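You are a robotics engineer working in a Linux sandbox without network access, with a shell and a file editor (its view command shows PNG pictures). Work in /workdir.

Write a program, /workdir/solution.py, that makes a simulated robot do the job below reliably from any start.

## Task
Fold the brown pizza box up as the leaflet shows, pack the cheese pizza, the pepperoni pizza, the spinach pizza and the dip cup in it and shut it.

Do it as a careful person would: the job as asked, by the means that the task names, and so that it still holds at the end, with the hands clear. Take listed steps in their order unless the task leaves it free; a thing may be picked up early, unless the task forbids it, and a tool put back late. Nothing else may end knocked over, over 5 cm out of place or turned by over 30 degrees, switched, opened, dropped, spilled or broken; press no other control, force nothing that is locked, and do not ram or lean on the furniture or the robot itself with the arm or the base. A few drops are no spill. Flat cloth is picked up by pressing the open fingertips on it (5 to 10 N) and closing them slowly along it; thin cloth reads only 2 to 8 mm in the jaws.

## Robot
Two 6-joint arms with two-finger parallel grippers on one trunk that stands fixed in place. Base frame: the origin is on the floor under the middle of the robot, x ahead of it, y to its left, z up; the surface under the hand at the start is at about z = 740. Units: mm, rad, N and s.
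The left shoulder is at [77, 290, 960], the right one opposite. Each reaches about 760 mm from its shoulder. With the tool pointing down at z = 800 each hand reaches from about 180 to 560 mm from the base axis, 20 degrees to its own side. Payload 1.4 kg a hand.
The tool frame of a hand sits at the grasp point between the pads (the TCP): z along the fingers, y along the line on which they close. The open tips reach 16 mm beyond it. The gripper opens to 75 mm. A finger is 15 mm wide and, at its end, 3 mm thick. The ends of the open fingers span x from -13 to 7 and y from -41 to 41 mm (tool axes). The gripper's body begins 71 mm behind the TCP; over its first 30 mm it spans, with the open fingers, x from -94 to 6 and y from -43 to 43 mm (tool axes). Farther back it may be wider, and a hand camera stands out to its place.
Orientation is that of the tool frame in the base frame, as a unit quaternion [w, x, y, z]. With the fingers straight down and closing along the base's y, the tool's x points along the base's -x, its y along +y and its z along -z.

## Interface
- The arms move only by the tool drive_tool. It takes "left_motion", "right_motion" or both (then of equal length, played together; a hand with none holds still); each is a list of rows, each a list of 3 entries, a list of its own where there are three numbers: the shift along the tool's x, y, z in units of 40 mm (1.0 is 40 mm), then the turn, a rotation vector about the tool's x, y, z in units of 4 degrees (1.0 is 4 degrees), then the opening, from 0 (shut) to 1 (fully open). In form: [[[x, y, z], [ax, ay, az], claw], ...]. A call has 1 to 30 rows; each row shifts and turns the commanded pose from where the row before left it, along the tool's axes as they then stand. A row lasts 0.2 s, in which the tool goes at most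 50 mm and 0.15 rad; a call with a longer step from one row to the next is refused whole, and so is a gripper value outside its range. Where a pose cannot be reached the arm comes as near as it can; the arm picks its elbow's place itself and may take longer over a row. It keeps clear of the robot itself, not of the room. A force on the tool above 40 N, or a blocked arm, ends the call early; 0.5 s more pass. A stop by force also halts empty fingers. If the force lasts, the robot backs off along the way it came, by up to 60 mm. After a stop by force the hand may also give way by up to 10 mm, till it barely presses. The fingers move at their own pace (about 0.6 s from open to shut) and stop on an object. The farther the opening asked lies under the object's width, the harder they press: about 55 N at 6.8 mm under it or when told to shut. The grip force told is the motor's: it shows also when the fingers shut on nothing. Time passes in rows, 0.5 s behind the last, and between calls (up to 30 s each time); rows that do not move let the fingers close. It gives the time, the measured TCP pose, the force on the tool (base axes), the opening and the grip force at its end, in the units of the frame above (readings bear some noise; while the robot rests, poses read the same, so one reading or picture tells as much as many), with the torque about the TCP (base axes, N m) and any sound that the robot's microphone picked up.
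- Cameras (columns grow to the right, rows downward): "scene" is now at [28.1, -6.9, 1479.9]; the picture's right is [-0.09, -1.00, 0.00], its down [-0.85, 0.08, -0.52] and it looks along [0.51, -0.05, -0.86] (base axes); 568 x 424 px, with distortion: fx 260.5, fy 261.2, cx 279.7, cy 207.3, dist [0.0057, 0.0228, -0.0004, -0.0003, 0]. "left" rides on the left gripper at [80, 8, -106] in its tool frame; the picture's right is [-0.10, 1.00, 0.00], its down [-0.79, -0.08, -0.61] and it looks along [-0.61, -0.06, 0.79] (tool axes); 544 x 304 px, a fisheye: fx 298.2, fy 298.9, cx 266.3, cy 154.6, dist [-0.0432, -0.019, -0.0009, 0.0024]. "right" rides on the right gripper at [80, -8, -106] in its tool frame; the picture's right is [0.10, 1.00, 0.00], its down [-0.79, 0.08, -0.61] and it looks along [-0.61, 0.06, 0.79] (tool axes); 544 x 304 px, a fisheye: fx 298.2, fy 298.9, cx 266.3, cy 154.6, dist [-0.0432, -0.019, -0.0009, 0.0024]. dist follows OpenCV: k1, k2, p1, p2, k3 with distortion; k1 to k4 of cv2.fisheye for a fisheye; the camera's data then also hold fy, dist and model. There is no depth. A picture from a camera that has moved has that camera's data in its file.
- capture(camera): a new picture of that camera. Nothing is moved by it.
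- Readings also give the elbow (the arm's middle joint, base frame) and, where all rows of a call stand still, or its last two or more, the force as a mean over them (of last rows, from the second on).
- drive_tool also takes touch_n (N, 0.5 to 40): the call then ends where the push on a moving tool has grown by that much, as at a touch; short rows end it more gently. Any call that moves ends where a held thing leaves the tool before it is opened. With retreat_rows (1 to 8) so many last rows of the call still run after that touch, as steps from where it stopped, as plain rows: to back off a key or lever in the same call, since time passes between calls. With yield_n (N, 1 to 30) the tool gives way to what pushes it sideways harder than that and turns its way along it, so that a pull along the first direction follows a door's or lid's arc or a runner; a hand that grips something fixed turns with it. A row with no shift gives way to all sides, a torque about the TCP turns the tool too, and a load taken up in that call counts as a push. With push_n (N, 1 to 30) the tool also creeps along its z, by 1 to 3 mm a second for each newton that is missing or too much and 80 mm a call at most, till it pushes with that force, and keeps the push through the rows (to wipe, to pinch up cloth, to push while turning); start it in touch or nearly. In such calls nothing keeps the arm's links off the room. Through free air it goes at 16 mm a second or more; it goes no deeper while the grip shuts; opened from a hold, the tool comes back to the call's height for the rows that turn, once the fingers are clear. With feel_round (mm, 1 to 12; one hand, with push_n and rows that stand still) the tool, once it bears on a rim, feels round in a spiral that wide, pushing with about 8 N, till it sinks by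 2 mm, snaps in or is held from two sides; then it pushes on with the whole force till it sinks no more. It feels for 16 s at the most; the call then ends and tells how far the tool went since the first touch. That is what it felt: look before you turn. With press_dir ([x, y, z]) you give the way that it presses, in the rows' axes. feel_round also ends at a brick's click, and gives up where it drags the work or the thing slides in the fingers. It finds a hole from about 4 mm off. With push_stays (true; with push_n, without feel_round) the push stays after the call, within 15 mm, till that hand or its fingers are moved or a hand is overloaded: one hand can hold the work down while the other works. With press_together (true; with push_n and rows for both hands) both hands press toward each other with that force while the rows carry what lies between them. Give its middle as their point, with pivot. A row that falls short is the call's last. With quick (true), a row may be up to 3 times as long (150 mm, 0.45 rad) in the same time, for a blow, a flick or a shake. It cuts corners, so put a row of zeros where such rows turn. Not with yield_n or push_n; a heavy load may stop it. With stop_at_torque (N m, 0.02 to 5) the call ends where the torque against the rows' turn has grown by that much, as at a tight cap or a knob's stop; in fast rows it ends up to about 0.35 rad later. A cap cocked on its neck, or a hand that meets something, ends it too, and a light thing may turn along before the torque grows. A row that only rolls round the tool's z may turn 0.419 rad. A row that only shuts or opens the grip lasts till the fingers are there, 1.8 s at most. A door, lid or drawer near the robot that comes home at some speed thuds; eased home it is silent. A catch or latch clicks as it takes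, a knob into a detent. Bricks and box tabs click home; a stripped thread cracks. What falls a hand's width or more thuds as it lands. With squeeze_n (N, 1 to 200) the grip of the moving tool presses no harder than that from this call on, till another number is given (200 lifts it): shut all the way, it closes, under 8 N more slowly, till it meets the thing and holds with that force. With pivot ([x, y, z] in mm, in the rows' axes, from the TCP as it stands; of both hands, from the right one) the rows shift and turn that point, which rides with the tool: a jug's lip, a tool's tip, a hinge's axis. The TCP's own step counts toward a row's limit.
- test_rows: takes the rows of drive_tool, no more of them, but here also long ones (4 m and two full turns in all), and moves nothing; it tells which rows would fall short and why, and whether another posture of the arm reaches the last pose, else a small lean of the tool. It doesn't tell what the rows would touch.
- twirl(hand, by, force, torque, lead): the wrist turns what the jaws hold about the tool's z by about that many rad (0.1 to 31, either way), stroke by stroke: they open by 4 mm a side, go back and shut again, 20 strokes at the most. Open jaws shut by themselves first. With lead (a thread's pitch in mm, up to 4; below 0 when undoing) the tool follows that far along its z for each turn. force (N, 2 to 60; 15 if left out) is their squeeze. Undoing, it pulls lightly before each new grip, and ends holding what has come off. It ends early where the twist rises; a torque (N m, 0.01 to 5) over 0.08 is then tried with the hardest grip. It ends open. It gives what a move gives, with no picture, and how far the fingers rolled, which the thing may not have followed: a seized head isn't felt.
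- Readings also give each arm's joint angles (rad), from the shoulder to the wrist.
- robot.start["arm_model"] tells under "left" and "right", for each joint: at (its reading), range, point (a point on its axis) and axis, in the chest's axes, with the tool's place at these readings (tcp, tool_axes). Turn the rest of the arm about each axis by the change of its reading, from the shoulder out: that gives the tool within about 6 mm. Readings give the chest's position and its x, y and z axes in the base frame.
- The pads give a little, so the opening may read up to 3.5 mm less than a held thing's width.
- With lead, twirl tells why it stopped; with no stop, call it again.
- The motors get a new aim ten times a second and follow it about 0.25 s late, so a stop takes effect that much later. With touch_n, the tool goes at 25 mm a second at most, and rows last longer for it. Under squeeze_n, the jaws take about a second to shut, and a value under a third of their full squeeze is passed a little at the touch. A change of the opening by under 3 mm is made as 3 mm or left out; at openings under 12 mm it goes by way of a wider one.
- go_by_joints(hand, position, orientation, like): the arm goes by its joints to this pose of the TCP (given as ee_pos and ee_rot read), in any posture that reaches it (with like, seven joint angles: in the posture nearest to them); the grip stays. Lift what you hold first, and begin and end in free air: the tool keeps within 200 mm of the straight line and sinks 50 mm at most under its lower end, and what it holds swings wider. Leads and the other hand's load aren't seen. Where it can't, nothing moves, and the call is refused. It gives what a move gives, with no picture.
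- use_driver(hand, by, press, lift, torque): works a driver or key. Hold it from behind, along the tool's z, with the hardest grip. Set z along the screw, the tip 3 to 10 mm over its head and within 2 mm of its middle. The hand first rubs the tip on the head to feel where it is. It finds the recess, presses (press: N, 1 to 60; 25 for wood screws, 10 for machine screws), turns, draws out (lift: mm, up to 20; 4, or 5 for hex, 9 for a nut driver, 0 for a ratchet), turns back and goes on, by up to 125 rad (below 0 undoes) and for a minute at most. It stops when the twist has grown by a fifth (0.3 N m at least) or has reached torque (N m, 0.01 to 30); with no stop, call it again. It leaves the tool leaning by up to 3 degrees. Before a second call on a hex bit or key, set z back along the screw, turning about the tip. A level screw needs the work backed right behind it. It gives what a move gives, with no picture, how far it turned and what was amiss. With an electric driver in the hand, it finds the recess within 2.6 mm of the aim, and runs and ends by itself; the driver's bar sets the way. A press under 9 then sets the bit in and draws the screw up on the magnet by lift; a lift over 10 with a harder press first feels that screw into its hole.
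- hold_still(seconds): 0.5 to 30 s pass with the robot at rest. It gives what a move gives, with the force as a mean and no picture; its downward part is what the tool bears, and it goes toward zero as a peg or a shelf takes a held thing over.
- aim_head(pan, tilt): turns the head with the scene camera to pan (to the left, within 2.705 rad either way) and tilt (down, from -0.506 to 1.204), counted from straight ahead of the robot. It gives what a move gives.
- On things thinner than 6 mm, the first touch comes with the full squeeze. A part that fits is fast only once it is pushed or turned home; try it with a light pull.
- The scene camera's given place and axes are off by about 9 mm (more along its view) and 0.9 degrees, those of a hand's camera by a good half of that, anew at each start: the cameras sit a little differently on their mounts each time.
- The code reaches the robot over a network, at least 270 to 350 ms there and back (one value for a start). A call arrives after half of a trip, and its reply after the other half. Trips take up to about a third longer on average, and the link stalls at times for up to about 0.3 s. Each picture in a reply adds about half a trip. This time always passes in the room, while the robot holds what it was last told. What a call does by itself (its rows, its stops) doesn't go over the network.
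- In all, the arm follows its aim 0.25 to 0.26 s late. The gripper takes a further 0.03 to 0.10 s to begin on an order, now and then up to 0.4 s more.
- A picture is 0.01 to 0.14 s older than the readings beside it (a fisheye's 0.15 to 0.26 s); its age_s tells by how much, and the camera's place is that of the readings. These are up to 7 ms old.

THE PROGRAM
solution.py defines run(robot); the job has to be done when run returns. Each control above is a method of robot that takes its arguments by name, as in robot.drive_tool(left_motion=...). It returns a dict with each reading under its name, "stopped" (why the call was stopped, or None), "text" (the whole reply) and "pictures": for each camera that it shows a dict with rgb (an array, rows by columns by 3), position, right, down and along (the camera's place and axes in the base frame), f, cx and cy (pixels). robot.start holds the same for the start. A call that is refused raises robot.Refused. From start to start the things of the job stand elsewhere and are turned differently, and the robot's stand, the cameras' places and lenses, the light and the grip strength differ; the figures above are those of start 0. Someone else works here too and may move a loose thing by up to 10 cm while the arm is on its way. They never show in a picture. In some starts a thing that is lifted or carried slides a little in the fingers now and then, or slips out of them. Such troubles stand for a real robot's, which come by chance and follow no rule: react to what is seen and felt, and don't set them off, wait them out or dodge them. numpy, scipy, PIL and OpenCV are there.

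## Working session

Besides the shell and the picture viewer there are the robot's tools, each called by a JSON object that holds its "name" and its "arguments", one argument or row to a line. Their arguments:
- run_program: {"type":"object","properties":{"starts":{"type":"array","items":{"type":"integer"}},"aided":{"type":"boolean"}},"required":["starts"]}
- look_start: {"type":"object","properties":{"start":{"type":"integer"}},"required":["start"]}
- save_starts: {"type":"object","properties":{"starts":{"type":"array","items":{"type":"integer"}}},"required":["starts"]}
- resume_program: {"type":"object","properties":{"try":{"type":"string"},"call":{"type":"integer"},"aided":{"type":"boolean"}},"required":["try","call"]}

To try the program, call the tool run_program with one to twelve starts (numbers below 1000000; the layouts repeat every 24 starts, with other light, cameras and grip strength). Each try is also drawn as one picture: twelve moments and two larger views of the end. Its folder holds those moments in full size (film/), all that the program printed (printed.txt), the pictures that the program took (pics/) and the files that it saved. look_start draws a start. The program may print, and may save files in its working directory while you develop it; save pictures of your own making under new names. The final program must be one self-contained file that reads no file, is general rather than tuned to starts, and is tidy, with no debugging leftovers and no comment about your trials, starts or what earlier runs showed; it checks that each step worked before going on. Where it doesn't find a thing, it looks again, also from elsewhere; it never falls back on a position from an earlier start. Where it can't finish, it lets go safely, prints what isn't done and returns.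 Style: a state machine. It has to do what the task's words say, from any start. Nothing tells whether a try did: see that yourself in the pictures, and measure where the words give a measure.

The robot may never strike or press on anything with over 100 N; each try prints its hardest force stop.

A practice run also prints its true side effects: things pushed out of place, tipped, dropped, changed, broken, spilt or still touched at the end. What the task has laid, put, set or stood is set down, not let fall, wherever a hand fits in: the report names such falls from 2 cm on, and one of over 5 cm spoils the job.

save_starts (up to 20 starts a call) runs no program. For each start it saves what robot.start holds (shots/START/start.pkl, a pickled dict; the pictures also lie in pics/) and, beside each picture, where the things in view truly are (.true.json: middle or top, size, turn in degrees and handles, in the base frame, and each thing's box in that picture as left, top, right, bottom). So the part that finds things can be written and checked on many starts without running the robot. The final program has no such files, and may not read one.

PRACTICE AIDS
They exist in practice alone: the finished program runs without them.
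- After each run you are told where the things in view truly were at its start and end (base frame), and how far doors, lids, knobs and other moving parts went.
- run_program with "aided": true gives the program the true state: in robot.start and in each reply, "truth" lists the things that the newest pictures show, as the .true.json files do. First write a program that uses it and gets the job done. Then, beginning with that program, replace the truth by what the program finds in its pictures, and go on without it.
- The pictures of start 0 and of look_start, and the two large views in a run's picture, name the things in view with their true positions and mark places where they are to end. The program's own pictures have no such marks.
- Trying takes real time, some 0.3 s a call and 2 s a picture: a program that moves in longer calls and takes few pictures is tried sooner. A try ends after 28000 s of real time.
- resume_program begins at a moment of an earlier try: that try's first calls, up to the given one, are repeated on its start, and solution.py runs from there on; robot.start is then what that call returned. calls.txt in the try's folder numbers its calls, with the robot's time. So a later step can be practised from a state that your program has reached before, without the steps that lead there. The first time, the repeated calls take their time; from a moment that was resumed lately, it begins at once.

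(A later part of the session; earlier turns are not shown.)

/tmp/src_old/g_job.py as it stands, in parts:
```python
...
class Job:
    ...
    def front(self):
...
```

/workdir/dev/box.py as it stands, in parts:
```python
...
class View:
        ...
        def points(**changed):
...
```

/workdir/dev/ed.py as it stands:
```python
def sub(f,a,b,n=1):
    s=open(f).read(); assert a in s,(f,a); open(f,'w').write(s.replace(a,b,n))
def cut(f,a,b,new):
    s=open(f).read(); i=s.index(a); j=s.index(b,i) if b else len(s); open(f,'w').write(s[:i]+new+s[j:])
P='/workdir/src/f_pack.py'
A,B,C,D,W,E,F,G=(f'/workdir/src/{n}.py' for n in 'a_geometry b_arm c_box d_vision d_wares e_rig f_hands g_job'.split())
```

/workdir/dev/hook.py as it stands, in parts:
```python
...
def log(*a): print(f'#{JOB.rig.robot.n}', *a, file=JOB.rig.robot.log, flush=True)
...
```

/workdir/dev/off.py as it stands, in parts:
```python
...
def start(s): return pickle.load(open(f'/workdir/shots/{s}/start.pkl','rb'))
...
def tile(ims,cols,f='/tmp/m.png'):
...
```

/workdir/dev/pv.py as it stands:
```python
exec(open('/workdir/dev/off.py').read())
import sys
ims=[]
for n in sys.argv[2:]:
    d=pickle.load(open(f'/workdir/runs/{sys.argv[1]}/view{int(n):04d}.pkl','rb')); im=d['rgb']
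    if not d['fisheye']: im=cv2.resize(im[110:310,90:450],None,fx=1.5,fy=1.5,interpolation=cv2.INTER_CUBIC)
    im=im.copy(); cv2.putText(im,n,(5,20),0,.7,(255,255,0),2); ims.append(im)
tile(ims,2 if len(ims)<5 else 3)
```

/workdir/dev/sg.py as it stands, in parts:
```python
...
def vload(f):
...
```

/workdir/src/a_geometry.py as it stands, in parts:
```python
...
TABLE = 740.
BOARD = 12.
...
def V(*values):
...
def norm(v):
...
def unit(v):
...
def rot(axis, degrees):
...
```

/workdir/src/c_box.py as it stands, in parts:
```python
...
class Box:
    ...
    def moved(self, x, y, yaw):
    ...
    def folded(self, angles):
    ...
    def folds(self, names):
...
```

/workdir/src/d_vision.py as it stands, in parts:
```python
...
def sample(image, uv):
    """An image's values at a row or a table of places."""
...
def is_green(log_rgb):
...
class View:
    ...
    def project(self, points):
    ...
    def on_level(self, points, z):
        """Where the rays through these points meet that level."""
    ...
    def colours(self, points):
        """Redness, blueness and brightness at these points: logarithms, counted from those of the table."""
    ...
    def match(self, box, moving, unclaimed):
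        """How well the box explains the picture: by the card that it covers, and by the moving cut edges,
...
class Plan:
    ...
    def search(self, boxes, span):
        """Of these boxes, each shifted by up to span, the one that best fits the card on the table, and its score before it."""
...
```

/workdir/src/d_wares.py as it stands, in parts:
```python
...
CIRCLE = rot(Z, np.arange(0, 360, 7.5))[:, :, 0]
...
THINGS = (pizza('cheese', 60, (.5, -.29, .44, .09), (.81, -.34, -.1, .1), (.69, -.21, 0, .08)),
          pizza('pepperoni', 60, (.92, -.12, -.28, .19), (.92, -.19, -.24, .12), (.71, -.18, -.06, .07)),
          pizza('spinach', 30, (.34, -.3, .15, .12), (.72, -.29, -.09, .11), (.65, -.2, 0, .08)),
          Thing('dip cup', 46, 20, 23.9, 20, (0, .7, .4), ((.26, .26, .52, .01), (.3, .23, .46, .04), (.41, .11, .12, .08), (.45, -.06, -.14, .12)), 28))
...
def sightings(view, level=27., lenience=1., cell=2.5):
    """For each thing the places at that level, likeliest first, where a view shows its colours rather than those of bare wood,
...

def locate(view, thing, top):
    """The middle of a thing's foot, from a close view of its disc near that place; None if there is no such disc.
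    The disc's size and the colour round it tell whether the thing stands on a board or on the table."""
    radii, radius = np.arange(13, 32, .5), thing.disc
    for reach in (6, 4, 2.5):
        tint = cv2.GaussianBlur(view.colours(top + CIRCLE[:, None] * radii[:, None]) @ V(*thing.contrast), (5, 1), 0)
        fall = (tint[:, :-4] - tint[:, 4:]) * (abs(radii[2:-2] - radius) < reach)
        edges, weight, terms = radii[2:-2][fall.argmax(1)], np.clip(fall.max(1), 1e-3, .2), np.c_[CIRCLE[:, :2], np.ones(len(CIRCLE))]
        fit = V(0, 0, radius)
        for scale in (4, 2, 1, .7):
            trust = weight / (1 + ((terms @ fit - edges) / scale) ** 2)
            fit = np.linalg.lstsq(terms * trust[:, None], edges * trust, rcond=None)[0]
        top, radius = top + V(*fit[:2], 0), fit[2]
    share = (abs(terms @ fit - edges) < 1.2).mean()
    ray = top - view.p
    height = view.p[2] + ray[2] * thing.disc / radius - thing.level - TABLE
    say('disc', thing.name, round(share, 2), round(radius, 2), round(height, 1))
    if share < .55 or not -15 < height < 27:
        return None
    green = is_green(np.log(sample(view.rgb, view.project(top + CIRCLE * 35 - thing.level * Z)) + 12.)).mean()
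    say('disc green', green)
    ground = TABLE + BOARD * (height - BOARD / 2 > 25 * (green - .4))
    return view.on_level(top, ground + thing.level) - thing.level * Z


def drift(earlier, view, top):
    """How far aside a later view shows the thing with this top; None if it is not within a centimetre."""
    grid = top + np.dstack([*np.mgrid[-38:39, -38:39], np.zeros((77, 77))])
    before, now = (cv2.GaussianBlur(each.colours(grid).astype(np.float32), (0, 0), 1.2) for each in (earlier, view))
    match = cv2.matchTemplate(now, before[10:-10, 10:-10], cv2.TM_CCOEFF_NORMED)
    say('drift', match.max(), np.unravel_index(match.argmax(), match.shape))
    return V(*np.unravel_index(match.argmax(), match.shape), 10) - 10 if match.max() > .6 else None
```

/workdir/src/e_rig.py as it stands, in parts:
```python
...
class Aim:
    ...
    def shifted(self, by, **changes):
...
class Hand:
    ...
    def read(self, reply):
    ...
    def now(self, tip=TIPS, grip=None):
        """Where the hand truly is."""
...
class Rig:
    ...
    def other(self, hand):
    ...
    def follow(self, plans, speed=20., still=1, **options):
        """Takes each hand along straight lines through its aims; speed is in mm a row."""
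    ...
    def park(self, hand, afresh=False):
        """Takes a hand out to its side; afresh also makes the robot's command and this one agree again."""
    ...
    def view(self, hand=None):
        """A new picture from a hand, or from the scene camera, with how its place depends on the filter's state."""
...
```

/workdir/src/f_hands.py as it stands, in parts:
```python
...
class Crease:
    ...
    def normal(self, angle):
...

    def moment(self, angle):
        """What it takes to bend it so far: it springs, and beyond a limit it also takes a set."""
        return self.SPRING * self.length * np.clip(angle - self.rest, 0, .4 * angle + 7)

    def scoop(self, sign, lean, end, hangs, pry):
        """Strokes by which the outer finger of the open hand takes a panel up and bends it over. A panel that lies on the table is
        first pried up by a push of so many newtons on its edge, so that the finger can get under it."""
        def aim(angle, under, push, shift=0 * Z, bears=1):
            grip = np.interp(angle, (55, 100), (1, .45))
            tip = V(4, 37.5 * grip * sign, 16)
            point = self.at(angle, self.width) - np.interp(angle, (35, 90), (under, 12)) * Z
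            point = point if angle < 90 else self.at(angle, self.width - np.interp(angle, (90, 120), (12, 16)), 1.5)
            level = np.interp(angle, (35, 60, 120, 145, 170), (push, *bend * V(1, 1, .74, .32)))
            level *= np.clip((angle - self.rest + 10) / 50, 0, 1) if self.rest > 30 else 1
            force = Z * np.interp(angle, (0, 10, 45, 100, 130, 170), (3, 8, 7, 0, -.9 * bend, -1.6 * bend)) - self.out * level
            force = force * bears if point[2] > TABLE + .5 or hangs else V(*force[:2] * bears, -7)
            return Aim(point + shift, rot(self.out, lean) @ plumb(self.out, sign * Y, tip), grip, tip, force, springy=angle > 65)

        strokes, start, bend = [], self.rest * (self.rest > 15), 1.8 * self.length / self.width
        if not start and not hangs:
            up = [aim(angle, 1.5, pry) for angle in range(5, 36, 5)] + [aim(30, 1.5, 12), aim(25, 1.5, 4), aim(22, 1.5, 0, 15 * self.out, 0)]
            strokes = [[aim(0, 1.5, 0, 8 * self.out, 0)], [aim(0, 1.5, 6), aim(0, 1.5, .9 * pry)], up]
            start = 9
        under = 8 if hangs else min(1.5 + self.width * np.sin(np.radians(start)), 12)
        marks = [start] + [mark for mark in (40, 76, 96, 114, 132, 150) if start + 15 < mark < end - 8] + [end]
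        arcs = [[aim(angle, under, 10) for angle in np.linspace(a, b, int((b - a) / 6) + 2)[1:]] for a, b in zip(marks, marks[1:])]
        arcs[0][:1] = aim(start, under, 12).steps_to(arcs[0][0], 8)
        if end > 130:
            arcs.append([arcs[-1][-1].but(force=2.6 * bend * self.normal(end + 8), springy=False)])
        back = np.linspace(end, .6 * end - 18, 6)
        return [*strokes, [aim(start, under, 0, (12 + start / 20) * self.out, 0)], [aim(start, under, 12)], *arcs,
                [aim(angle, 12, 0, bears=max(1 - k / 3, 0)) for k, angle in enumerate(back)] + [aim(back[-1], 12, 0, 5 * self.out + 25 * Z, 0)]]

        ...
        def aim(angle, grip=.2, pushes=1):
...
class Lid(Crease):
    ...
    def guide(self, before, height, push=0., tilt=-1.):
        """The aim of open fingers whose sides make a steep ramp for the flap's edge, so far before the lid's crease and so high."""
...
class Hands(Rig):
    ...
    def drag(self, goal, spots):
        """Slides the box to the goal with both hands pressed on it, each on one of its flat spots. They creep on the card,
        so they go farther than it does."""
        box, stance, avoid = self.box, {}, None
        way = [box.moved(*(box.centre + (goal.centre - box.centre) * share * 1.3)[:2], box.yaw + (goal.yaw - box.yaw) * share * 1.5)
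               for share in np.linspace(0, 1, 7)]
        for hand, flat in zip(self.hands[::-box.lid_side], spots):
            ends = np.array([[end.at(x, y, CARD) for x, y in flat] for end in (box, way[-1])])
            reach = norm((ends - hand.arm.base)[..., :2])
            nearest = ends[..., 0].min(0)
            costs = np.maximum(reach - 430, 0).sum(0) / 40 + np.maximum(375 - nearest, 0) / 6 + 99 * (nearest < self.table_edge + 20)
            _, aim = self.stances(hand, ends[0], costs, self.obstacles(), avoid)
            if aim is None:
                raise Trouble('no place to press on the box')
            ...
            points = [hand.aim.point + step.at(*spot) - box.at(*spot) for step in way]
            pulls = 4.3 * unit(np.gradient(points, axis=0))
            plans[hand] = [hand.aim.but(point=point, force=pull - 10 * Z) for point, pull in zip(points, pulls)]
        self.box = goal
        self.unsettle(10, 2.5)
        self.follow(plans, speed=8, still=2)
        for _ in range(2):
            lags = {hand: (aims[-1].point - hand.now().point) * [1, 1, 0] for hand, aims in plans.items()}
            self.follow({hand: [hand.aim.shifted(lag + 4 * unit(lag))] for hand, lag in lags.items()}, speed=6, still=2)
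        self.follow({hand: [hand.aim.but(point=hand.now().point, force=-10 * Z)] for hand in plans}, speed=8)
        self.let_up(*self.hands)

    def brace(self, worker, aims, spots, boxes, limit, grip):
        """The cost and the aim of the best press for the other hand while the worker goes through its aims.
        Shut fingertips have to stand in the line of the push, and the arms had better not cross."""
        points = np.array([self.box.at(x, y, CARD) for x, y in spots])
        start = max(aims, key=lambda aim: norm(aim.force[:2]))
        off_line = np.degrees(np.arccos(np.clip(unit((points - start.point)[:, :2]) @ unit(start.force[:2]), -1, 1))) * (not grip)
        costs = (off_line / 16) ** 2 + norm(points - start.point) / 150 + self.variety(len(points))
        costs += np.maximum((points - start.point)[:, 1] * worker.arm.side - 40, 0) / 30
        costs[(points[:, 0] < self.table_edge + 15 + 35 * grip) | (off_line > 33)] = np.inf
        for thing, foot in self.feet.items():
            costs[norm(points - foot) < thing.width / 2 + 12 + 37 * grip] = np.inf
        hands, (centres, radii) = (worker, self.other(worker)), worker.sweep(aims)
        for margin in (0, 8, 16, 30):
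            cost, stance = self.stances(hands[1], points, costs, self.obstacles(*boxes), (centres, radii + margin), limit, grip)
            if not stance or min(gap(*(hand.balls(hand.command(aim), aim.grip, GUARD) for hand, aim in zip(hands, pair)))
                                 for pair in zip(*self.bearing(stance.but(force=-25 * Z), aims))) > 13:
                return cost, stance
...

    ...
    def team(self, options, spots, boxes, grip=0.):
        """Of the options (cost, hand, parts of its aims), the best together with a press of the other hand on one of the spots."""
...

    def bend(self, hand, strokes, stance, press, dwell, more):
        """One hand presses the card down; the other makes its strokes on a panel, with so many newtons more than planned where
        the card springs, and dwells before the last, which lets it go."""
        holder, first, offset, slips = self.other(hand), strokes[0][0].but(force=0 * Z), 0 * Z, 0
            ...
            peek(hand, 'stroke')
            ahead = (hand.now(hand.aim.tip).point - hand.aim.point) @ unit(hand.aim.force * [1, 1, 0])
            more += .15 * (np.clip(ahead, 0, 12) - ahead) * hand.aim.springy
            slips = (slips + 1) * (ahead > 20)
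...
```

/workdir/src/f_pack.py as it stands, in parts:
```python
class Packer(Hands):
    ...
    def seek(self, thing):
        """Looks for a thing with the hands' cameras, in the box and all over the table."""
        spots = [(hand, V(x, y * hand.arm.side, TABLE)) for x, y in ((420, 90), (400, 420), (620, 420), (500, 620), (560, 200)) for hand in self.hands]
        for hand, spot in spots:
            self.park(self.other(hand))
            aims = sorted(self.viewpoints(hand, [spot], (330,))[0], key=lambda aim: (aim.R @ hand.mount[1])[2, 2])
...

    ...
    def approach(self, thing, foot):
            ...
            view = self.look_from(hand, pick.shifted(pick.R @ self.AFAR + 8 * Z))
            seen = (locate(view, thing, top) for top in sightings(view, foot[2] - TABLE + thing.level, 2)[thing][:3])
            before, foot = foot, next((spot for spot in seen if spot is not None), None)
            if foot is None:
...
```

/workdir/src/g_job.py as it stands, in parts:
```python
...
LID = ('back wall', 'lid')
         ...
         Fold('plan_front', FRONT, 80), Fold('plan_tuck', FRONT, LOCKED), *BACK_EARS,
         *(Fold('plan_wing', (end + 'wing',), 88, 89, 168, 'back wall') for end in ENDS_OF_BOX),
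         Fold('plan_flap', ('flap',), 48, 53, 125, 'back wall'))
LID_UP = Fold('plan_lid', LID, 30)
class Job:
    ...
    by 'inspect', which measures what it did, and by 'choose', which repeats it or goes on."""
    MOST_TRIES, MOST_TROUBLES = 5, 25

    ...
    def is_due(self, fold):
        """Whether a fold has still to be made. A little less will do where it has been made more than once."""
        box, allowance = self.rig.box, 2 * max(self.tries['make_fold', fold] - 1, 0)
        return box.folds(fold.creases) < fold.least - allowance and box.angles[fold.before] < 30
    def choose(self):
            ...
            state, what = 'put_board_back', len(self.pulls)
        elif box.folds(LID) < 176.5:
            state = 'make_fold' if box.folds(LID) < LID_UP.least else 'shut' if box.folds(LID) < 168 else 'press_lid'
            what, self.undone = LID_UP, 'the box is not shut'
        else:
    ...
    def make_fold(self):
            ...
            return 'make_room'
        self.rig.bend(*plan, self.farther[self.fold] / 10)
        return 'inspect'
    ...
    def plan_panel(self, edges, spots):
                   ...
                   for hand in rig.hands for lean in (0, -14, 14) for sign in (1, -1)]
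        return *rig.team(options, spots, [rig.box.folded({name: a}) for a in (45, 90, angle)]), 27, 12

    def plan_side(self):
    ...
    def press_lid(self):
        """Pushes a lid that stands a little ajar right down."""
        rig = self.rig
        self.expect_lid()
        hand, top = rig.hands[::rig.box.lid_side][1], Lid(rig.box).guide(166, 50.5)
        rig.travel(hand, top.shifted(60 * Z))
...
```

```bash
cd /workdir; cat > /tmp/e.py <<'E'
exec(open('/workdir/dev/ed.py').read())
# holder away from the table's edge
sub(F,"""        costs += np.maximum((points - start.point)[:, 1] * worker.arm.side - 40, 0) / 30
""","""        costs += np.maximum((points - start.point)[:, 1] * worker.arm.side - 40, 0) / 30 + np.maximum(self.table_edge + 45 - points[:, 0], 0) / 8
""")
sub(F,"Shut fingertips have to stand in the line of the push, and the arms had better not cross.","Shut fingertips have to stand in the line of the push; the arms had better not cross, nor press close to the table's edge.")
# felt stop for deep bends
sub(F,"""    def moment(self, angle):
        \"\"\"What it takes""","""    def angle_of(self, point):
        return np.degrees(np.arctan2((point - self.foot) @ self.up, (point - self.foot) @ self.out)) % 360

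    def moment(self, angle):
        \"\"\"What it takes""")
sub(F,"(40, 76, 96, 114, 132, 150) if start + 15 < mark < end - 8]","(40, 76, 96, 114, 125, 135, 145, 155) if start + 15 < mark < end - 5]")
sub(F,"""[aim(angle, 12, 0, bears=max(1 - k / 3, 0)) for k, angle in enumerate(back)] + [aim(back[-1]""","""[aim(angle, 12, 0, bears=max(2 - k, 0) / 3) for k, angle in enumerate(back)] + [aim(back[-1]""")
sub(F,"back = np.linspace(end, .6 * end - 18, 6)","back = np.linspace(end, .6 * end - 18, 6)[1:]")
sub(F,"""    def bend(self, hand, strokes, stance, press, dwell, more):
        \"\"\"One hand presses the card down; the other makes its strokes on a panel, with so many newtons more than planned where
        the card springs, and dwells before the last, which lets it go.\"\"\"""","""    def bend(self, hand, strokes, stance, press, dwell, far_enough=lambda tip: False, more=0.):
        \"\"\"One hand presses the card down; the other makes its strokes on a panel till its fingertip has gone far enough, with so many
        newtons more than planned where the card springs. It dwells before the last stroke, which lets the panel go.\"\"\"""")
sub(F,"""            ahead = (hand.now(hand.aim.tip).point - hand.aim.point) @ unit(hand.aim.force * [1, 1, 0])
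""","""            tip = hand.now(hand.aim.tip).point
            if hand.aim.springy and far_enough(tip):
                break
            ahead = (tip - hand.aim.point) @ unit(hand.aim.force * [1, 1, 0])
""")
sub(G,"self.rig.bend(*plan, self.farther[self.fold] / 10)","self.rig.bend(*plan, more=self.farther[self.fold] / 10)")
sub(G,"""        return *rig.team(options, spots, [rig.box.folded({name: a}) for a in (45, 90, angle)]), 27, 12
""","""        boxes = [rig.box.folded({name: a}) for a in (45, 90, angle)]
        return *rig.team(options, spots, boxes), 27, 12, lambda tip: creases[0].angle_of(tip) > max(angle - 3, 140) and name.endswith('wing')
""")
sub(G,"(end + 'wing',), 88, 89, 168,","(end + 'wing',), 87, 92, 168,")
sub(G,"MOST_TRIES, MOST_TROUBLES = 5, 25","MOST_TRIES, MOST_TROUBLES = 8, 30")
sub(G,"2 * max(self.tries['make_fold', fold] - 1, 0)","2 * np.clip(self.tries['make_fold', fold] - 1, 0, 2)")
cut(G,"        elif box.folds(LID) < 176.5:","            what, self.undone = LID_UP","""        elif box.folds(LID) < 175.5 or not self.tries['press_lid', LID_UP]:
            ajar = box.folds(LID) > 168 and self.tries['press_lid', LID_UP] < 2 * max(self.tries['shut', LID_UP], 1)
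            state = 'make_fold' if box.folds(LID) < LID_UP.least else 'press_lid' if ajar else 'shut'
""")
sub(G,"\"\"\"Pushes a lid that stands a little ajar right down.\"\"\"","\"\"\"Pushes the lid right down at its front.\"\"\"")
sub(G,"guide(166, 50.5)","guide(166, 50)")
# drag
sub(F,"""        box, stance, avoid = self.box, {}, None
        way = [box.moved(*(box.centre + (goal.centre - box.centre) * share * 1.3)[:2], box.yaw + (goal.yaw - box.yaw) * share * 1.5)
               for share in np.linspace(0, 1, 7)]""","""        box, stance, avoid = self.box, {}, None
        shift = 1.3 * (goal.centre - box.centre) + 8 * min(self.failures, 3) * unit(goal.centre - box.centre)
        way = [box.moved(*(box.centre + shift * share)[:2], box.yaw + (goal.yaw - box.yaw) * share * 1.5) for share in np.linspace(0, 1, 7)]""")
sub(F,"so they go farther than it does.","so they go farther than it does, and the more so where it has stayed behind before.")
sub(F,"""            self.follow({hand: [hand.aim.shifted(lag + 4 * unit(lag))] for hand, lag in lags.items()}, speed=6, still=2)""",
"""            self.follow({hand: [hand.aim.shifted((lag + 4 * unit(lag)) * (lag @ hand.aim.force > 0))] for hand, lag in lags.items()}, speed=6, still=2)""")
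# locate
cut(W,"def locate(","def drift(",'''def disc_near(view, thing, top):
    """The share of a circle that a view shows as the rim of the thing's disc near that place, its middle, and how high the thing's
    foot is over the table, to judge by its size."""
    radii, radius = np.arange(13, 32, .5), thing.disc
    for reach in (6, 4, 2.5):
        tint = cv2.GaussianBlur(view.colours(top + CIRCLE[:, None] * radii[:, None]) @ V(*thing.contrast), (5, 1), 0)
        fall = (tint[:, :-4] - tint[:, 4:]) * (abs(radii[2:-2] - radius) < reach)
        edges, weight, terms = radii[2:-2][fall.argmax(1)], np.clip(fall.max(1), 1e-3, .2), np.c_[CIRCLE[:, :2], np.ones(len(CIRCLE))]
        fit = V(0, 0, radius)
        for scale in (4, 2, 1, .7):
            trust = weight / (1 + ((terms @ fit - edges) / scale) ** 2)
            fit = np.linalg.lstsq(terms * trust[:, None], edges * trust, rcond=None)[0]
        top, radius = top + V(*fit[:2], 0), fit[2]
    height = view.p[2] + (top - view.p)[2] * thing.disc / radius - thing.level - TABLE
    return (abs(terms @ fit - edges) < 1.2).mean() * (-15 < height < 27), top, height


def locate(view, thing, top):
    """The middle of a thing's foot, from a close view of its disc near that place; None if there is no such disc.
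    The disc's size and the colour round it tell whether the thing stands on a board or on the table."""
    share, top, height = max((disc_near(view, thing, top + aside) for aside in (0, *6 * CIRCLE[::8])), key=lambda disc: disc[0])
    say('disc', thing.name, round(share, 2), round(height, 1))
    if share < .6:
        return None
    green = is_green(np.log(sample(view.rgb, view.project(top + CIRCLE * 35 - thing.level * Z)) + 12.)).mean()
    ground = TABLE + BOARD * (height - BOARD / 2 > 25 * (green - .4))
    return view.on_level(top, ground + thing.level) - thing.level * Z


''')
cut(P,"        spots = [(hand, V(x, y * hand.arm.side","            self.park(self.other(hand))","""        spots = [(hand, V(x, y * hand.arm.side, TABLE)) for x, y in ((420, 90), (480, 330), (380, 470), (620, 420), (500, 620), (580, 200)) for hand in self.hands]
        last = self.feet.get(thing, self.box.centre)
        for hand, spot in [(self.hands[int(last[1] < 0)], last), *spots]:
""")
sub(P,"Looks for a thing with the hands' cameras, in the box and all over the table.","Looks for a thing with the hands' cameras: where it was last seen, in the box and all over the table.")
E
python3 /tmp/e.py; grep -n "^def unit" -A3 src/a_geometry.py; grep -n "^HANDS" src/*.py; cat dev/off.py
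cat > dev/loc.py <<'E'
exec(open('/workdir/dev/sg.py').read().split("src=open")[0])
import glob,re
say=lambda *a: None
out=[]
for d in sorted(sum((glob.glob(f'/workdir/runs/{a}_start*') for a in sys.argv[1:]),[])):
    L=open(d+'/detail.txt').read().split('\n'); done=set()
    for i,l in enumerate(L):
        m=re.match(r'#(\d+) disc (\w+ (?:pizza|cup)) (\S+)',l)
        if not m or m[1] in done: continue
        done.add(m[1]); t=next(t for t in THINGS if t.name==m[2])
        s=next((re.search(r'seen .*?\[(.*?)\] moved (\S+) \[(.*?)\]',k) for k in L[i:] if ' seen '+m[2] in k),None)
        v,_=vload(f'{d}/view{int(m[1]):04d}.pkl'); tops=sightings(v,27,2)[t][:3]
        r=next(((max(disc_near(v,t,top+a)[0] for a in (0,*6*CIRCLE[::8])),f) for top in tops if (f:=locate(v,t,top)) is not None),None)
        old=np.array(s[1].split(),float) if s else None
        print(d.split('/')[-1],m[1],m[2][:4],'old',m[3],'new',None if r is None else (round(r[0],2),None if s is None else (r[1]-old).round(1).tolist()))
E
OMP_NUM_THREADS=1 python3 dev/loc.py 090 088 | awk '{print}' | cut -c1-100 > /tmp/loc.txt; wc -l /tmp/loc.txt; grep -v "\[-\?0\.[0-9], -\?0\.[0-9], 0.0\]" /tmp/loc.txt; sed 's/.*new (np.float64(//; s/).*//' /tmp/loc.txt | sort -n | head -8
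```

```text
35:def unit(v):
36-    v = np.asarray(v, float)
37-    return v / (norm(v)[..., None] + 1e-12)
38-
src/a_geometry.py:14:HANDS = ('left', 'right')
import json, glob, pickle, time, os
from PIL import Image
for f in sorted(glob.glob('/workdir/src/[a-z]_*.py')): exec(open(f).read())
np.set_printoptions(precision=1, suppress=True, linewidth=200)
def loadpic(f):
    d=json.load(open(f.replace('.png','.json'))); d['rgb']=np.array(Image.open(f).convert('RGB')); return d
def start(s): return pickle.load(open(f'/workdir/shots/{s}/start.pkl','rb'))
def truth(s):
    th={}
    for c in ['scene','left','right']:
        for t in json.load(open(f'/workdir/shots/{s}/pics/000_{c}.true.json'))['things']: th[t['name']]=t
    return th
def truebox(t):
    y=t['yaw']; return Box(*t['centre'][:2],y,1) if abs(y)<90 else Box(*t['centre'][:2],y%360-180,-1)
def draw(v,box,sc=2):
    im=cv2.resize(v.rgb,None,fx=sc,fy=sc,interpolation=cv2.INTER_CUBIC); idx,pt,n,backed=v.outline(box); uv=v.project(pt)
    for p,k in zip(uv,backed): cv2.circle(im,(int((p[0]+.5)*sc),int((p[1]+.5)*sc)),1,(0,255,255) if k else (255,0,255),-1)
    return im
def tile(ims,cols,f='/tmp/m.png'):
    ims=list(ims); h=max(i.shape[0] for i in ims); w=max(i.shape[1] for i in ims); W=np.zeros((h*((len(ims)+cols-1)//cols),w*cols,3),np.uint8)
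    for k,i in enumerate(ims): W[k//cols*h:k//cols*h+i.shape[0],k%cols*w:k%cols*w+i.shape[1]]=i
    Image.fromarray(W).save(f)
166 /tmp/loc.txt
088_start2 595 pepp old 0.42 new (np.float64(0.98), [0.3, -1.4, 0.0])
088_start2 608 pepp old 0.46 new (np.float64(0.94), None)
088_start20 628 pepp old 0.48 new None
088_start20 641 pepp old 0.44 new None
088_start20 677 pepp old 0.44 new None
088_start20 690 pepp old 0.48 new None
088_start20 703 pepp old 0.4 new (np.float64(0.6), None)
088_start3 500 spin old 0.35 new None
088_start3 513 spin old 0.44 new (np.float64(0.6), [33.8, 62.5, 0.0])
088_start3 572 spin old 0.29 new None
088_start3 585 spin old 0.42 new None
090_start7 571 dip  old 0.88 new (np.float64(0.92), [-1.4, 0.0, 0.0])
0.6
0.6
0.62
0.69
0.71
0.81
0.81
0.81
```

```bash
cd /workdir; grep "float64(0\.[67]" /tmp/loc.txt; grep start18 /tmp/loc.txt; python3 dev/pv.py 088_start20 628 703; cp /tmp/m.png /tmp/m1.png; python3 dev/pv.py 088_start3 500 513; python3 -c "
from PIL import Image; import numpy as np
Image.fromarray(np.vstack([np.array(Image.open(f)) for f in ('/tmp/m1.png','/tmp/m.png')])).save('/tmp/m.png')"
```

```text
088_start20 703 pepp old 0.4 new (np.float64(0.6), None)
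088_start3 513 spin old 0.44 new (np.float64(0.6), [33.8, 62.5, 0.0])
088_start5 527 spin old 0.69 new (np.float64(0.71), [-0.1, -0.1, 0.0])
090_start17 594 chee old 0.62 new (np.float64(0.69), [0.1, -0.0, 0.0])
090_start17 708 spin old 0.62 new (np.float64(0.62), [-0.0, -0.0, 0.0])
090_start18 524 chee old 0.35 new (np.float64(1.0), [0.8, -0.6, 0.0])
090_start18 534 chee old 0.42 new (np.float64(1.0), [0.6, -0.7, 0.0])
090_start18 590 chee old 0.96 new (np.float64(1.0), [-0.1, 0.0, 0.0])
090_start18 612 pepp old 1.0 new (np.float64(1.0), [-0.0, -0.0, 0.0])
090_start18 633 spin old 0.9 new (np.float64(0.92), [-0.0, -0.0, 0.0])
090_start18 655 dip  old 0.96 new (np.float64(0.94), [-0.0, 0.1, 0.0])
```

View /tmp/m.png

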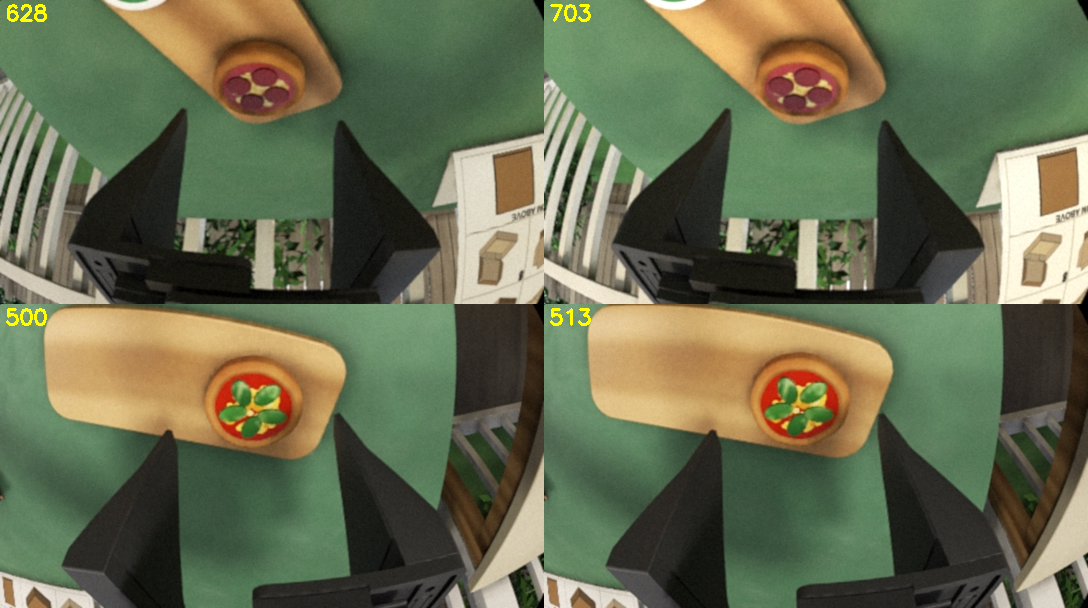

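```bash
cd /workdir; cat > /tmp/t.py <<'E'
exec(open('/workdir/dev/sg.py').read().split("src=open")[0])
say=lambda *a: None
ims=[]
for d,n,k in (('088_start20',628,1),('088_start3',500,2),('088_start3',513,2),('090_start17',594,0),('090_start17',708,2),('088_start5',527,2)):
    t=THINGS[k]; v,_=vload(f'/workdir/runs/{d}/view{n:04d}.pkl'); tops=sightings(v,27,2)[t][:3]
    print(d,n,tops.tolist(),v.p,[tuple(np.round(x,2) for x in disc_near(v,t,top)) for top in tops])
    top=disc_near(v,t,tops[0])[1]
    grid = top + np.dstack([*np.mgrid[-38:39:.25, -38:39:.25], np.zeros((308, 308))])
    im=sample(v.rgb,v.project(grid)).astype(np.uint8).copy(); cv2.circle(im,(152,152),int(20.8*4),(0,255,255),1); ims.append(im)
    c=v.colours(grid)@V(*t.contrast); ims.append(np.repeat(np.clip(c*200,0,255).astype(np.uint8)[...,None],3,2))
tile(ims,4)
E
python3 /tmp/t.py
```

```text
088_start20 628 [[572.5, -435.0, 767.0]] [ 466.5 -404.5  881.2] [(np.float64(0.48), array([ 575.5, -433.6,  767. ]), np.float64(-9.67))]
088_start3 500 [[472.5, 647.5, 767.0]] [392.7 617.4 909.8] [(np.float64(0.35), array([475.4, 652.4, 767. ]), np.float64(19.61))]
088_start3 513 [[477.5, 645.0, 767.0]] [396.2 616.8 908.9] [(np.float64(0.0), array([479. , 652.1, 767. ]), np.float64(30.04))]
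090_start17 594 [[675.0, 430.0, 767.0]] [469.2 398.6 836. ] [(np.float64(0.62), array([673.4, 433.8, 767. ]), np.float64(9.16))]
090_start17 708 [[667.5, 397.5, 767.0]] [472.8 376.5 836. ] [(np.float64(0.62), array([671.3, 398.1, 767. ]), np.float64(11.27))]
088_start5 527 [[672.5, 392.5, 767.0]] [480.6 369.8 860.5] [(np.float64(0.69), array([676. , 392.7, 767. ]), np.float64(9.13))]
```

View /tmp/m.png

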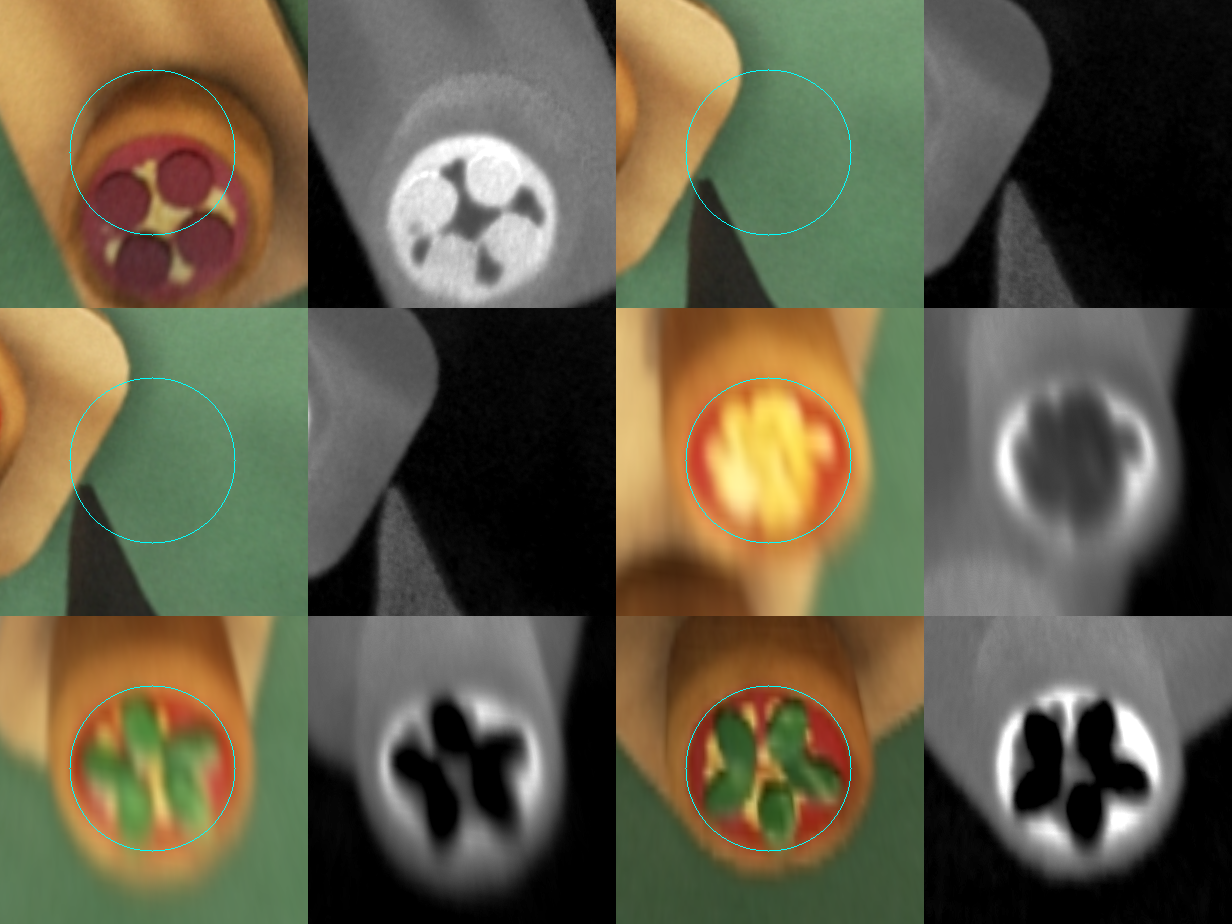

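```bash
cd /workdir; cat > /tmp/e.py <<'E'
exec(open('/workdir/dev/ed.py').read())
sub(W,"    return (abs(terms @ fit - edges) < 1.2).mean() * (-15 < height < 27), top, height","    return ((abs(terms @ fit - edges) < 1.2) & (weight > .06)).mean() * (-15 < height < 27), top, height")
sub(W,"for aside in (0, *6 * CIRCLE[::8]))","for aside in (0, *6 * CIRCLE[::8], *13 * CIRCLE[::4]))")
E
python3 /tmp/e.py; cat > dev/loc2.py <<'E'
exec(open('/workdir/dev/sg.py').read().split("src=open")[0])
import glob,re
say=lambda *a: None
rng=np.random.default_rng(0); T=[];Fa=[]
for d in sorted(sum((glob.glob(f'/workdir/runs/{a}_start*') for a in sys.argv[1:]),[])):
    L=open(d+'/detail.txt').read().split('\n'); done=set()
    for i,l in enumerate(L):
        m=re.match(r'#(\d+) disc (\w+ (?:pizza|cup)) (\S+)',l)
        if not m or m[1] in done: continue
        done.add(m[1]); t=next(t for t in THINGS if t.name==m[2])
        s=next((re.search(r'seen .*?\[(.*?)\] moved (\S+) \[(.*?)\]',k) for k in L[i:] if ' seen '+m[2] in k),None)
        if not s: continue
        tr=np.array(s[3].split(),float)+t.level*Z
        v,_=vload(f'{d}/view{int(m[1]):04d}.pkl')
        best=lambda top: max((disc_near(v,t,top+a) for a in (0, *6 * CIRCLE[::8], *13 * CIRCLE[::4])),key=lambda x:x[0])
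        b=best(tr+rng.normal(0,6,3)*[1,1,0]); T.append((round(b[0],2),round(norm((b[1]-tr)[:2]),1),d[-11:],m[1],t.name))
        for _ in range(3):
            p=tr+rot(Z,rng.random()*360)@X*rng.uniform(50,75); b=best(p); Fa.append((round(b[0],2),round(norm((b[1]-tr)[:2]),1),d[-11:],m[1],t.name))
f=lambda r:[(float(a),float(b),*c) for a,b,*c in r]
print(*f(sorted(T)[:8]),sep='\n'); print(); print(*f(sorted(T,key=lambda r:-r[1])[:6]),sep='\n'); print(); print(*f(sorted(Fa)[-14:]),sep='\n')
E
time OMP_NUM_THREADS=1 python3 dev/loc2.py 090 088
```

```text
(0.29, 5.8, '088_start12', '640', 'dip cup')
(0.33, 9.9, '088_start11', '608', 'dip cup')
(0.38, 19.6, '088_start20', '700', 'pepperoni pizza')
(0.5, 18.5, '/088_start3', '479', 'pepperoni pizza')
(0.52, 15.7, '/090_start4', '537', 'pepperoni pizza')
(0.54, 7.3, '/088_start5', '552', 'dip cup')
(0.58, 5.0, '090_start17', '594', 'cheese pizza')
(0.58, 12.5, '088_start20', '690', 'pepperoni pizza')

(0.38, 19.6, '088_start20', '700', 'pepperoni pizza')
(0.5, 18.5, '/088_start3', '479', 'pepperoni pizza')
(0.88, 18.5, '/090_start7', '571', 'dip cup')
(1.0, 17.9, '090_start10', '572', 'spinach pizza')
(1.0, 17.1, '090_start10', '529', 'cheese pizza')
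(0.52, 15.7, '/090_start4', '537', 'pepperoni pizza')

(0.48, 34.2, '/088_start6', '612', 'pepperoni pizza')
(0.48, 38.2, '/088_start2', '630', 'spinach pizza')
(0.48, 40.7, '088_start12', '597', 'spinach pizza')
(0.48, 44.6, '/088_start5', '506', 'pepperoni pizza')
(0.48, 46.3, '/088_start6', '659', 'dip cup')
(0.48, 56.0, '090_start19', '667', 'spinach pizza')
(0.5, 37.4, '/090_start1', '523', 'cheese pizza')
(0.5, 39.5, '/088_start4', '571', 'cheese pizza')
(0.52, 40.0, '/088_start4', '571', 'cheese pizza')
(0.52, 41.5, '090_start21', '531', 'spinach pizza')
(0.52, 52.6, '088_start11', '608', 'dip cup')
(0.54, 38.1, '090_start21', '531', 'spinach pizza')
(0.58, 93.4, '/088_start3', '454', 'cheese pizza')
(0.67, 68.7, '088_start11', '608', 'dip cup')
real	0m28.560s
user	0m26.600s
sys	0m0.541s
```

```bash
cd /workdir; cat > /tmp/e.py <<'E'
exec(open('/workdir/dev/ed.py').read())
sub(W,"        fall = (tint[:, :-4] - tint[:, 4:]) * (abs(radii[2:-2] - radius) < reach)\n","        fall = (tint[:, :-4] - tint[:, 4:]) * (abs(radii[2:-2] - radius) < reach) * (tint[:, :-4] > V(*thing.contrast) @ thing.colours[2][:3])\n")
E
python3 /tmp/e.py; time OMP_NUM_THREADS=1 python3 dev/loc2.py 090 088; python3 dev/lk.py 090
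```

```text
(0.12, 7.3, '088_start11', '608', 'dip cup')
(0.17, 4.1, '088_start12', '640', 'dip cup')
(0.21, 12.0, '/088_start3', '479', 'pepperoni pizza')
(0.62, 2.9, '090_start17', '708', 'spinach pizza')
(0.62, 5.1, '090_start17', '594', 'cheese pizza')
(0.73, 8.9, '/088_start5', '527', 'spinach pizza')
(0.79, 7.5, '090_start17', '616', 'pepperoni pizza')
(0.81, 10.3, '/088_start5', '530', 'spinach pizza')

(0.85, 18.5, '/090_start7', '571', 'dip cup')
(1.0, 17.8, '090_start10', '572', 'spinach pizza')
(1.0, 17.0, '090_start10', '529', 'cheese pizza')
(1.0, 15.4, '/090_start7', '528', 'pepperoni pizza')
(1.0, 15.2, '088_start20', '641', 'pepperoni pizza')
(0.96, 15.0, '088_start11', '611', 'dip cup')

(0.17, 72.5, '090_start18', '590', 'cheese pizza')
(0.19, 35.4, '090_start16', '497', 'spinach pizza')
(0.19, 38.4, '090_start21', '531', 'spinach pizza')
(0.19, 58.5, '/088_start5', '484', 'cheese pizza')
(0.21, 42.9, '/090_start1', '567', 'spinach pizza')
(0.21, 45.8, '088_start20', '628', 'pepperoni pizza')
(0.21, 70.8, '088_start11', '528', 'cheese pizza')
(0.25, 36.2, '090_start16', '497', 'spinach pizza')
(0.27, 73.0, '/088_start0', '441', 'cheese pizza')
(0.33, 36.1, '090_start17', '616', 'pepperoni pizza')
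(0.35, 78.8, '/088_start4', '571', 'cheese pizza')
(0.46, 32.4, '088_start20', '677', 'pepperoni pizza')
(0.56, 93.7, '/088_start3', '454', 'cheese pizza')
(0.58, 99.9, '090_start19', '624', 'cheese pizza')
1  |cl0 7,2 |cl0 7,2 w47 |pr0 2,0 w48 |sl0 7,2 w46 |dr0 2,0 w44 
10  |cl0 -16,6 w46 |pr0 -12,2 w48 |sl0 -17,6 w49 |dr0 -11,2 w45 
13  |cl0 -4,2 w50 |pr0 -2,2 w50 |sl22 -3,2 w48 |dr0 -3,2 w44 
15  |cl12 1,2 w48 |pr0 -2,-2 w48 |sl22 0,1 w48 |dr30 -0,-1 w44 
16  |cl12 0,-3 w50 |pr36 -1,-5 w48 |sl22 0,-2 w48 |dr12 -2,-4 w44 
17  |cl42 -2,-5 w50 |pr36 -8,-3 w50 |sl42 -2,-3 w48 |dr22 -4,-3 w44 
18  |cl12 |cl12 |cl12 2,6 w48 |pr0 3,4 w49 |sl22 5,10 w51 |dr12 2,5 w45 
19  |cl12 -3,-0 w50 |pr12 -0,-0 w50 |sl30 -1,-0 w48 |dr30 -2,0 w45 
21  |cl0 -2,2 w49 |pr0 -2,3 w48 |sl0 -2,2 w48 |dr0 -1,4 |dr0 -0,2(m30) w44 
3  |cl0 -5,-3 w50 |pr0 -9,-5 w47 |sl0 -2,-3 w49 |dr0 -11,-4 w44 
4  |cl0 -5,0 w49 |pr30 -8,-0 w48 |sl0 -3,3 w50 |dr0 -6,0 w45 
7  |cl0 -3,-5 w50 |pr0 -14,-7 w48 |sl0 -2,-5 w48 |dr22 -17,-8 w44 
real	0m29.503s
user	0m26.958s
sys	0m0.708s
```

```bash
cd /workdir; cat > /tmp/e.py <<'E'
exec(open('/workdir/dev/ed.py').read())
sub(W,"    if share < .6:","    if share < .5:")
sub(P,"            seen = (locate(view, thing, top) for top in sightings(view, foot[2] - TABLE + thing.level, 2)[thing][:3])\n",
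"            expected = foot + thing.level * Z\n            seen = (locate(view, thing, top) for top in (*sightings(view, expected[2] - TABLE, 2)[thing][:3], expected))\n")
E
python3 /tmp/e.py; cat dev/dry.py | head -70; (for s in 17 22; do OMP_NUM_THREADS=1 timeout 500 python3 dev/dry.py $s > /tmp/dry$s.txt 2>&1 & done; wait); tail -n 30 /tmp/dry17.txt /tmp/dry22.txt | cut -c1-220
```

```text
# kinematic dry run of the whole job on a layout: dry.py start...
exec(open('/workdir/dev/off.py').read())
import sys, traceback, copy
cv2.setNumThreads(1)
if os.environ.get('UP'): exec(open('/workdir/src/g_job.py').read().replace("        elif loose:","        elif loose and box.folds(LID) > 35:"))
class Fake:
    Refused=KeyError
    def __init__(s,n): s.n=0; s.t=0; s.start=start(n); s.guard=99
    def bind(s,job): s.job=job; s.pose={h.name:h.arm.pose(h.sent) for h in job.rig.hands}; s.grip={h.name:h.aim.grip for h in job.rig.hands}
    def reply(s):
        r={'stopped':None,'text':'','clock':s.t}
        for h in s.job.rig.hands:
            p,R=s.pose[h.name]; r[h.name+'_ee_pos']=p; r[h.name+'_ee_rot']=np.roll(Rotation.from_matrix(R).as_quat(),1); r[h.name+'_width']=max(75*s.grip[h.name],s.job.thing.width-1 if s.job.thing else 2.5)
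            low=min((p+R@V(2,y*s.grip[h.name],16))[2] for y in (-37.5,37.5)); r[h.name+'_force']=[0,0,8 if low<742 else 0]
        return r
    def drive_tool(s,**k):
        s.n+=1; n=max(len(v) for a,v in k.items() if a.endswith('_motion')); s.t+=.2*n+.85
        for i in range(n):
            for h in HANDS:
                if h+'_motion' in k:
                    d,w,g=k[h+'_motion'][i]; p,R=s.pose[h]; assert norm(V(*d))*40<=50 and norm(np.radians(V(*w)*4))<=.15,(d,w)
                    s.pose[h]=(p+R@V(*d)*40,R@rotmat(np.radians(V(*w)*4))); s.grip[h]=g
            s.guard=min(s.guard,gap(*[h.balls(h.arm.joints(*s.pose[h.name]),s.grip[h.name],GUARD) for h in s.job.rig.hands]))
        return s.reply()
    def hold_still(s,seconds): s.n+=1; s.t+=seconds; return s.reply()
    def go_by_joints(s,**k): s.n+=1; return s.reply()
LOUD=os.environ.get('LOUD')
def say(*a):
    global COST
    if a[0] in('team','transfer'): COST=a[1] if a[0]=='team' else f'({a[2]},{a[4]})'
    if LOUD: print('    ',*a)
def peek(*a): pass
truly=measured=peek
Rig.view=lambda s,h=None: None
Hand.now=(lambda old: lambda s,tip=TIPS,grip=None: s.aim.by_tip(tip).but(force=0*Z) if hasattr(s,'aim') else old(s,tip,grip))(Hand.now)
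Rig.felt=Hands.expect_box=lambda *a: None
Hand.load=lambda s: s.aim.force
Hands.bear_down=lambda *a: None
Lid.felt_by=lambda s,h: (0,176)
def dry(n,first=None):
    global sightings,locate,drift,Plan,COST
    T=truth(n); fake=Fake(n); job=Job(fake); fake.bind(job); rig=job.rig; job.calibrated=True
    v=View(fake.start['pictures']['scene']); rig.box=truebox(T['brown pizza box'])
    feet={t:V(*T[t.name]['centre'][:2],752) for t in THINGS if t.name in T}
    class P(Plan0):
        def __init__(s,view):
            s.view=v; s.green=np.ones(s.GRID.shape[:2],bool)
            for a,b in ((0,2),(1,3)):
                p,q=(V(*T[THINGS[k].name]['centre'][:2]) for k in (a,b)); u=unit(q-p); d=s.GRID[...,:2]-(p+q)/2
                s.green&=(abs(d@u)>100)|(abs(d@u[::-1].__mul__([1,-1]))>42)
            s.bare=s.green
        table_edge=lambda s: edge
        leaflet=lambda s,b: leaf
    edge=Plan0(v).table_edge(); leaf=np.where(abs(Plan0.GRID[0,:,1]+20)<260,np.maximum(Plan0(v).leaflet(rig.box),605),1000); Plan=P
    Packer.things_in=lambda s,view: dict(feet)
    sightings=lambda view,level,k=0: {t:[f] for t,f in feet.items()}
    locate=lambda view,thing,top: top; drift=lambda *a: 0*Z
    def inspect(self):
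        for h in rig.hands: rig.park(h)
        rig.box=rig.box.folded(rig.outcomes[1 if len(rig.outcomes[0])==3 and 'lid' in rig.outcomes[0] else -1]); feet.update({t:f for t,f in rig.feet.items() if rig.box.holds(f)}); self.note_table(v)
        vs=[]
        for _ in range(2*bool(rig.outcomes[-1])*(not os.environ.get('NOLOOK'))):
            h,a=rig.vantage(self.fold.creases,vs)
            rig.look_from(h,a); rig.park(h); vs.append(copy.copy(h.lens_at(a)))
        if rig.box.folds(FRONT)>LOCKED: rig.clicks=2; rig.box=rig.box.folded({e+m:90 for e in('near ','far ') for m in('side','front ear')})
        rig.outcomes=[{}]; return 'choose'
    Job.inspect=inspect
    def low(s,hand,way):
        w=LOWERED(s,hand,way); out.append(f'h{hand.arm.pose(w)[0][:,2].max()-760:.0f}'); return w
    Rig.lowered=low
==> /tmp/dry17.txt <==
Not finished: not packed: spinach pizza, dip cup; the box is not shut
17 346.0 shift[395. -84.] side6.5 side3.4 ear1.6 ear2.8 front3.1 tuck1.7 ear3.9 ear2.5 wing4.5 wing3.3 flap2.1 shift[448. -84.] h62 pack(6.3,36) h65 pack(7.7,42) pack pull_board pack pull_board pack pull_board pack pull_

==> /tmp/dry22.txt <==
The box is folded, packed and shut.
22 242.0 shift[355. -78.] side3.3 side make_room4.5 shift[410. -78.] side4.7 ear1.6 ear3.4 front2.7 tuck1.7 ear4.0 ear2.4 wing4.8 wing4.4 shift[395. -84.] flap1.6 h56 pack(0.0,0) h66 pack(0.4,0) h66 pack(2.2,0) h66 pack(
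```

```bash
cd /workdir; PEEK=1 dev/b.sh; df -h /workdir | tail -1
```

```text
/dev/vda        252G   11G   71G  14% /
```

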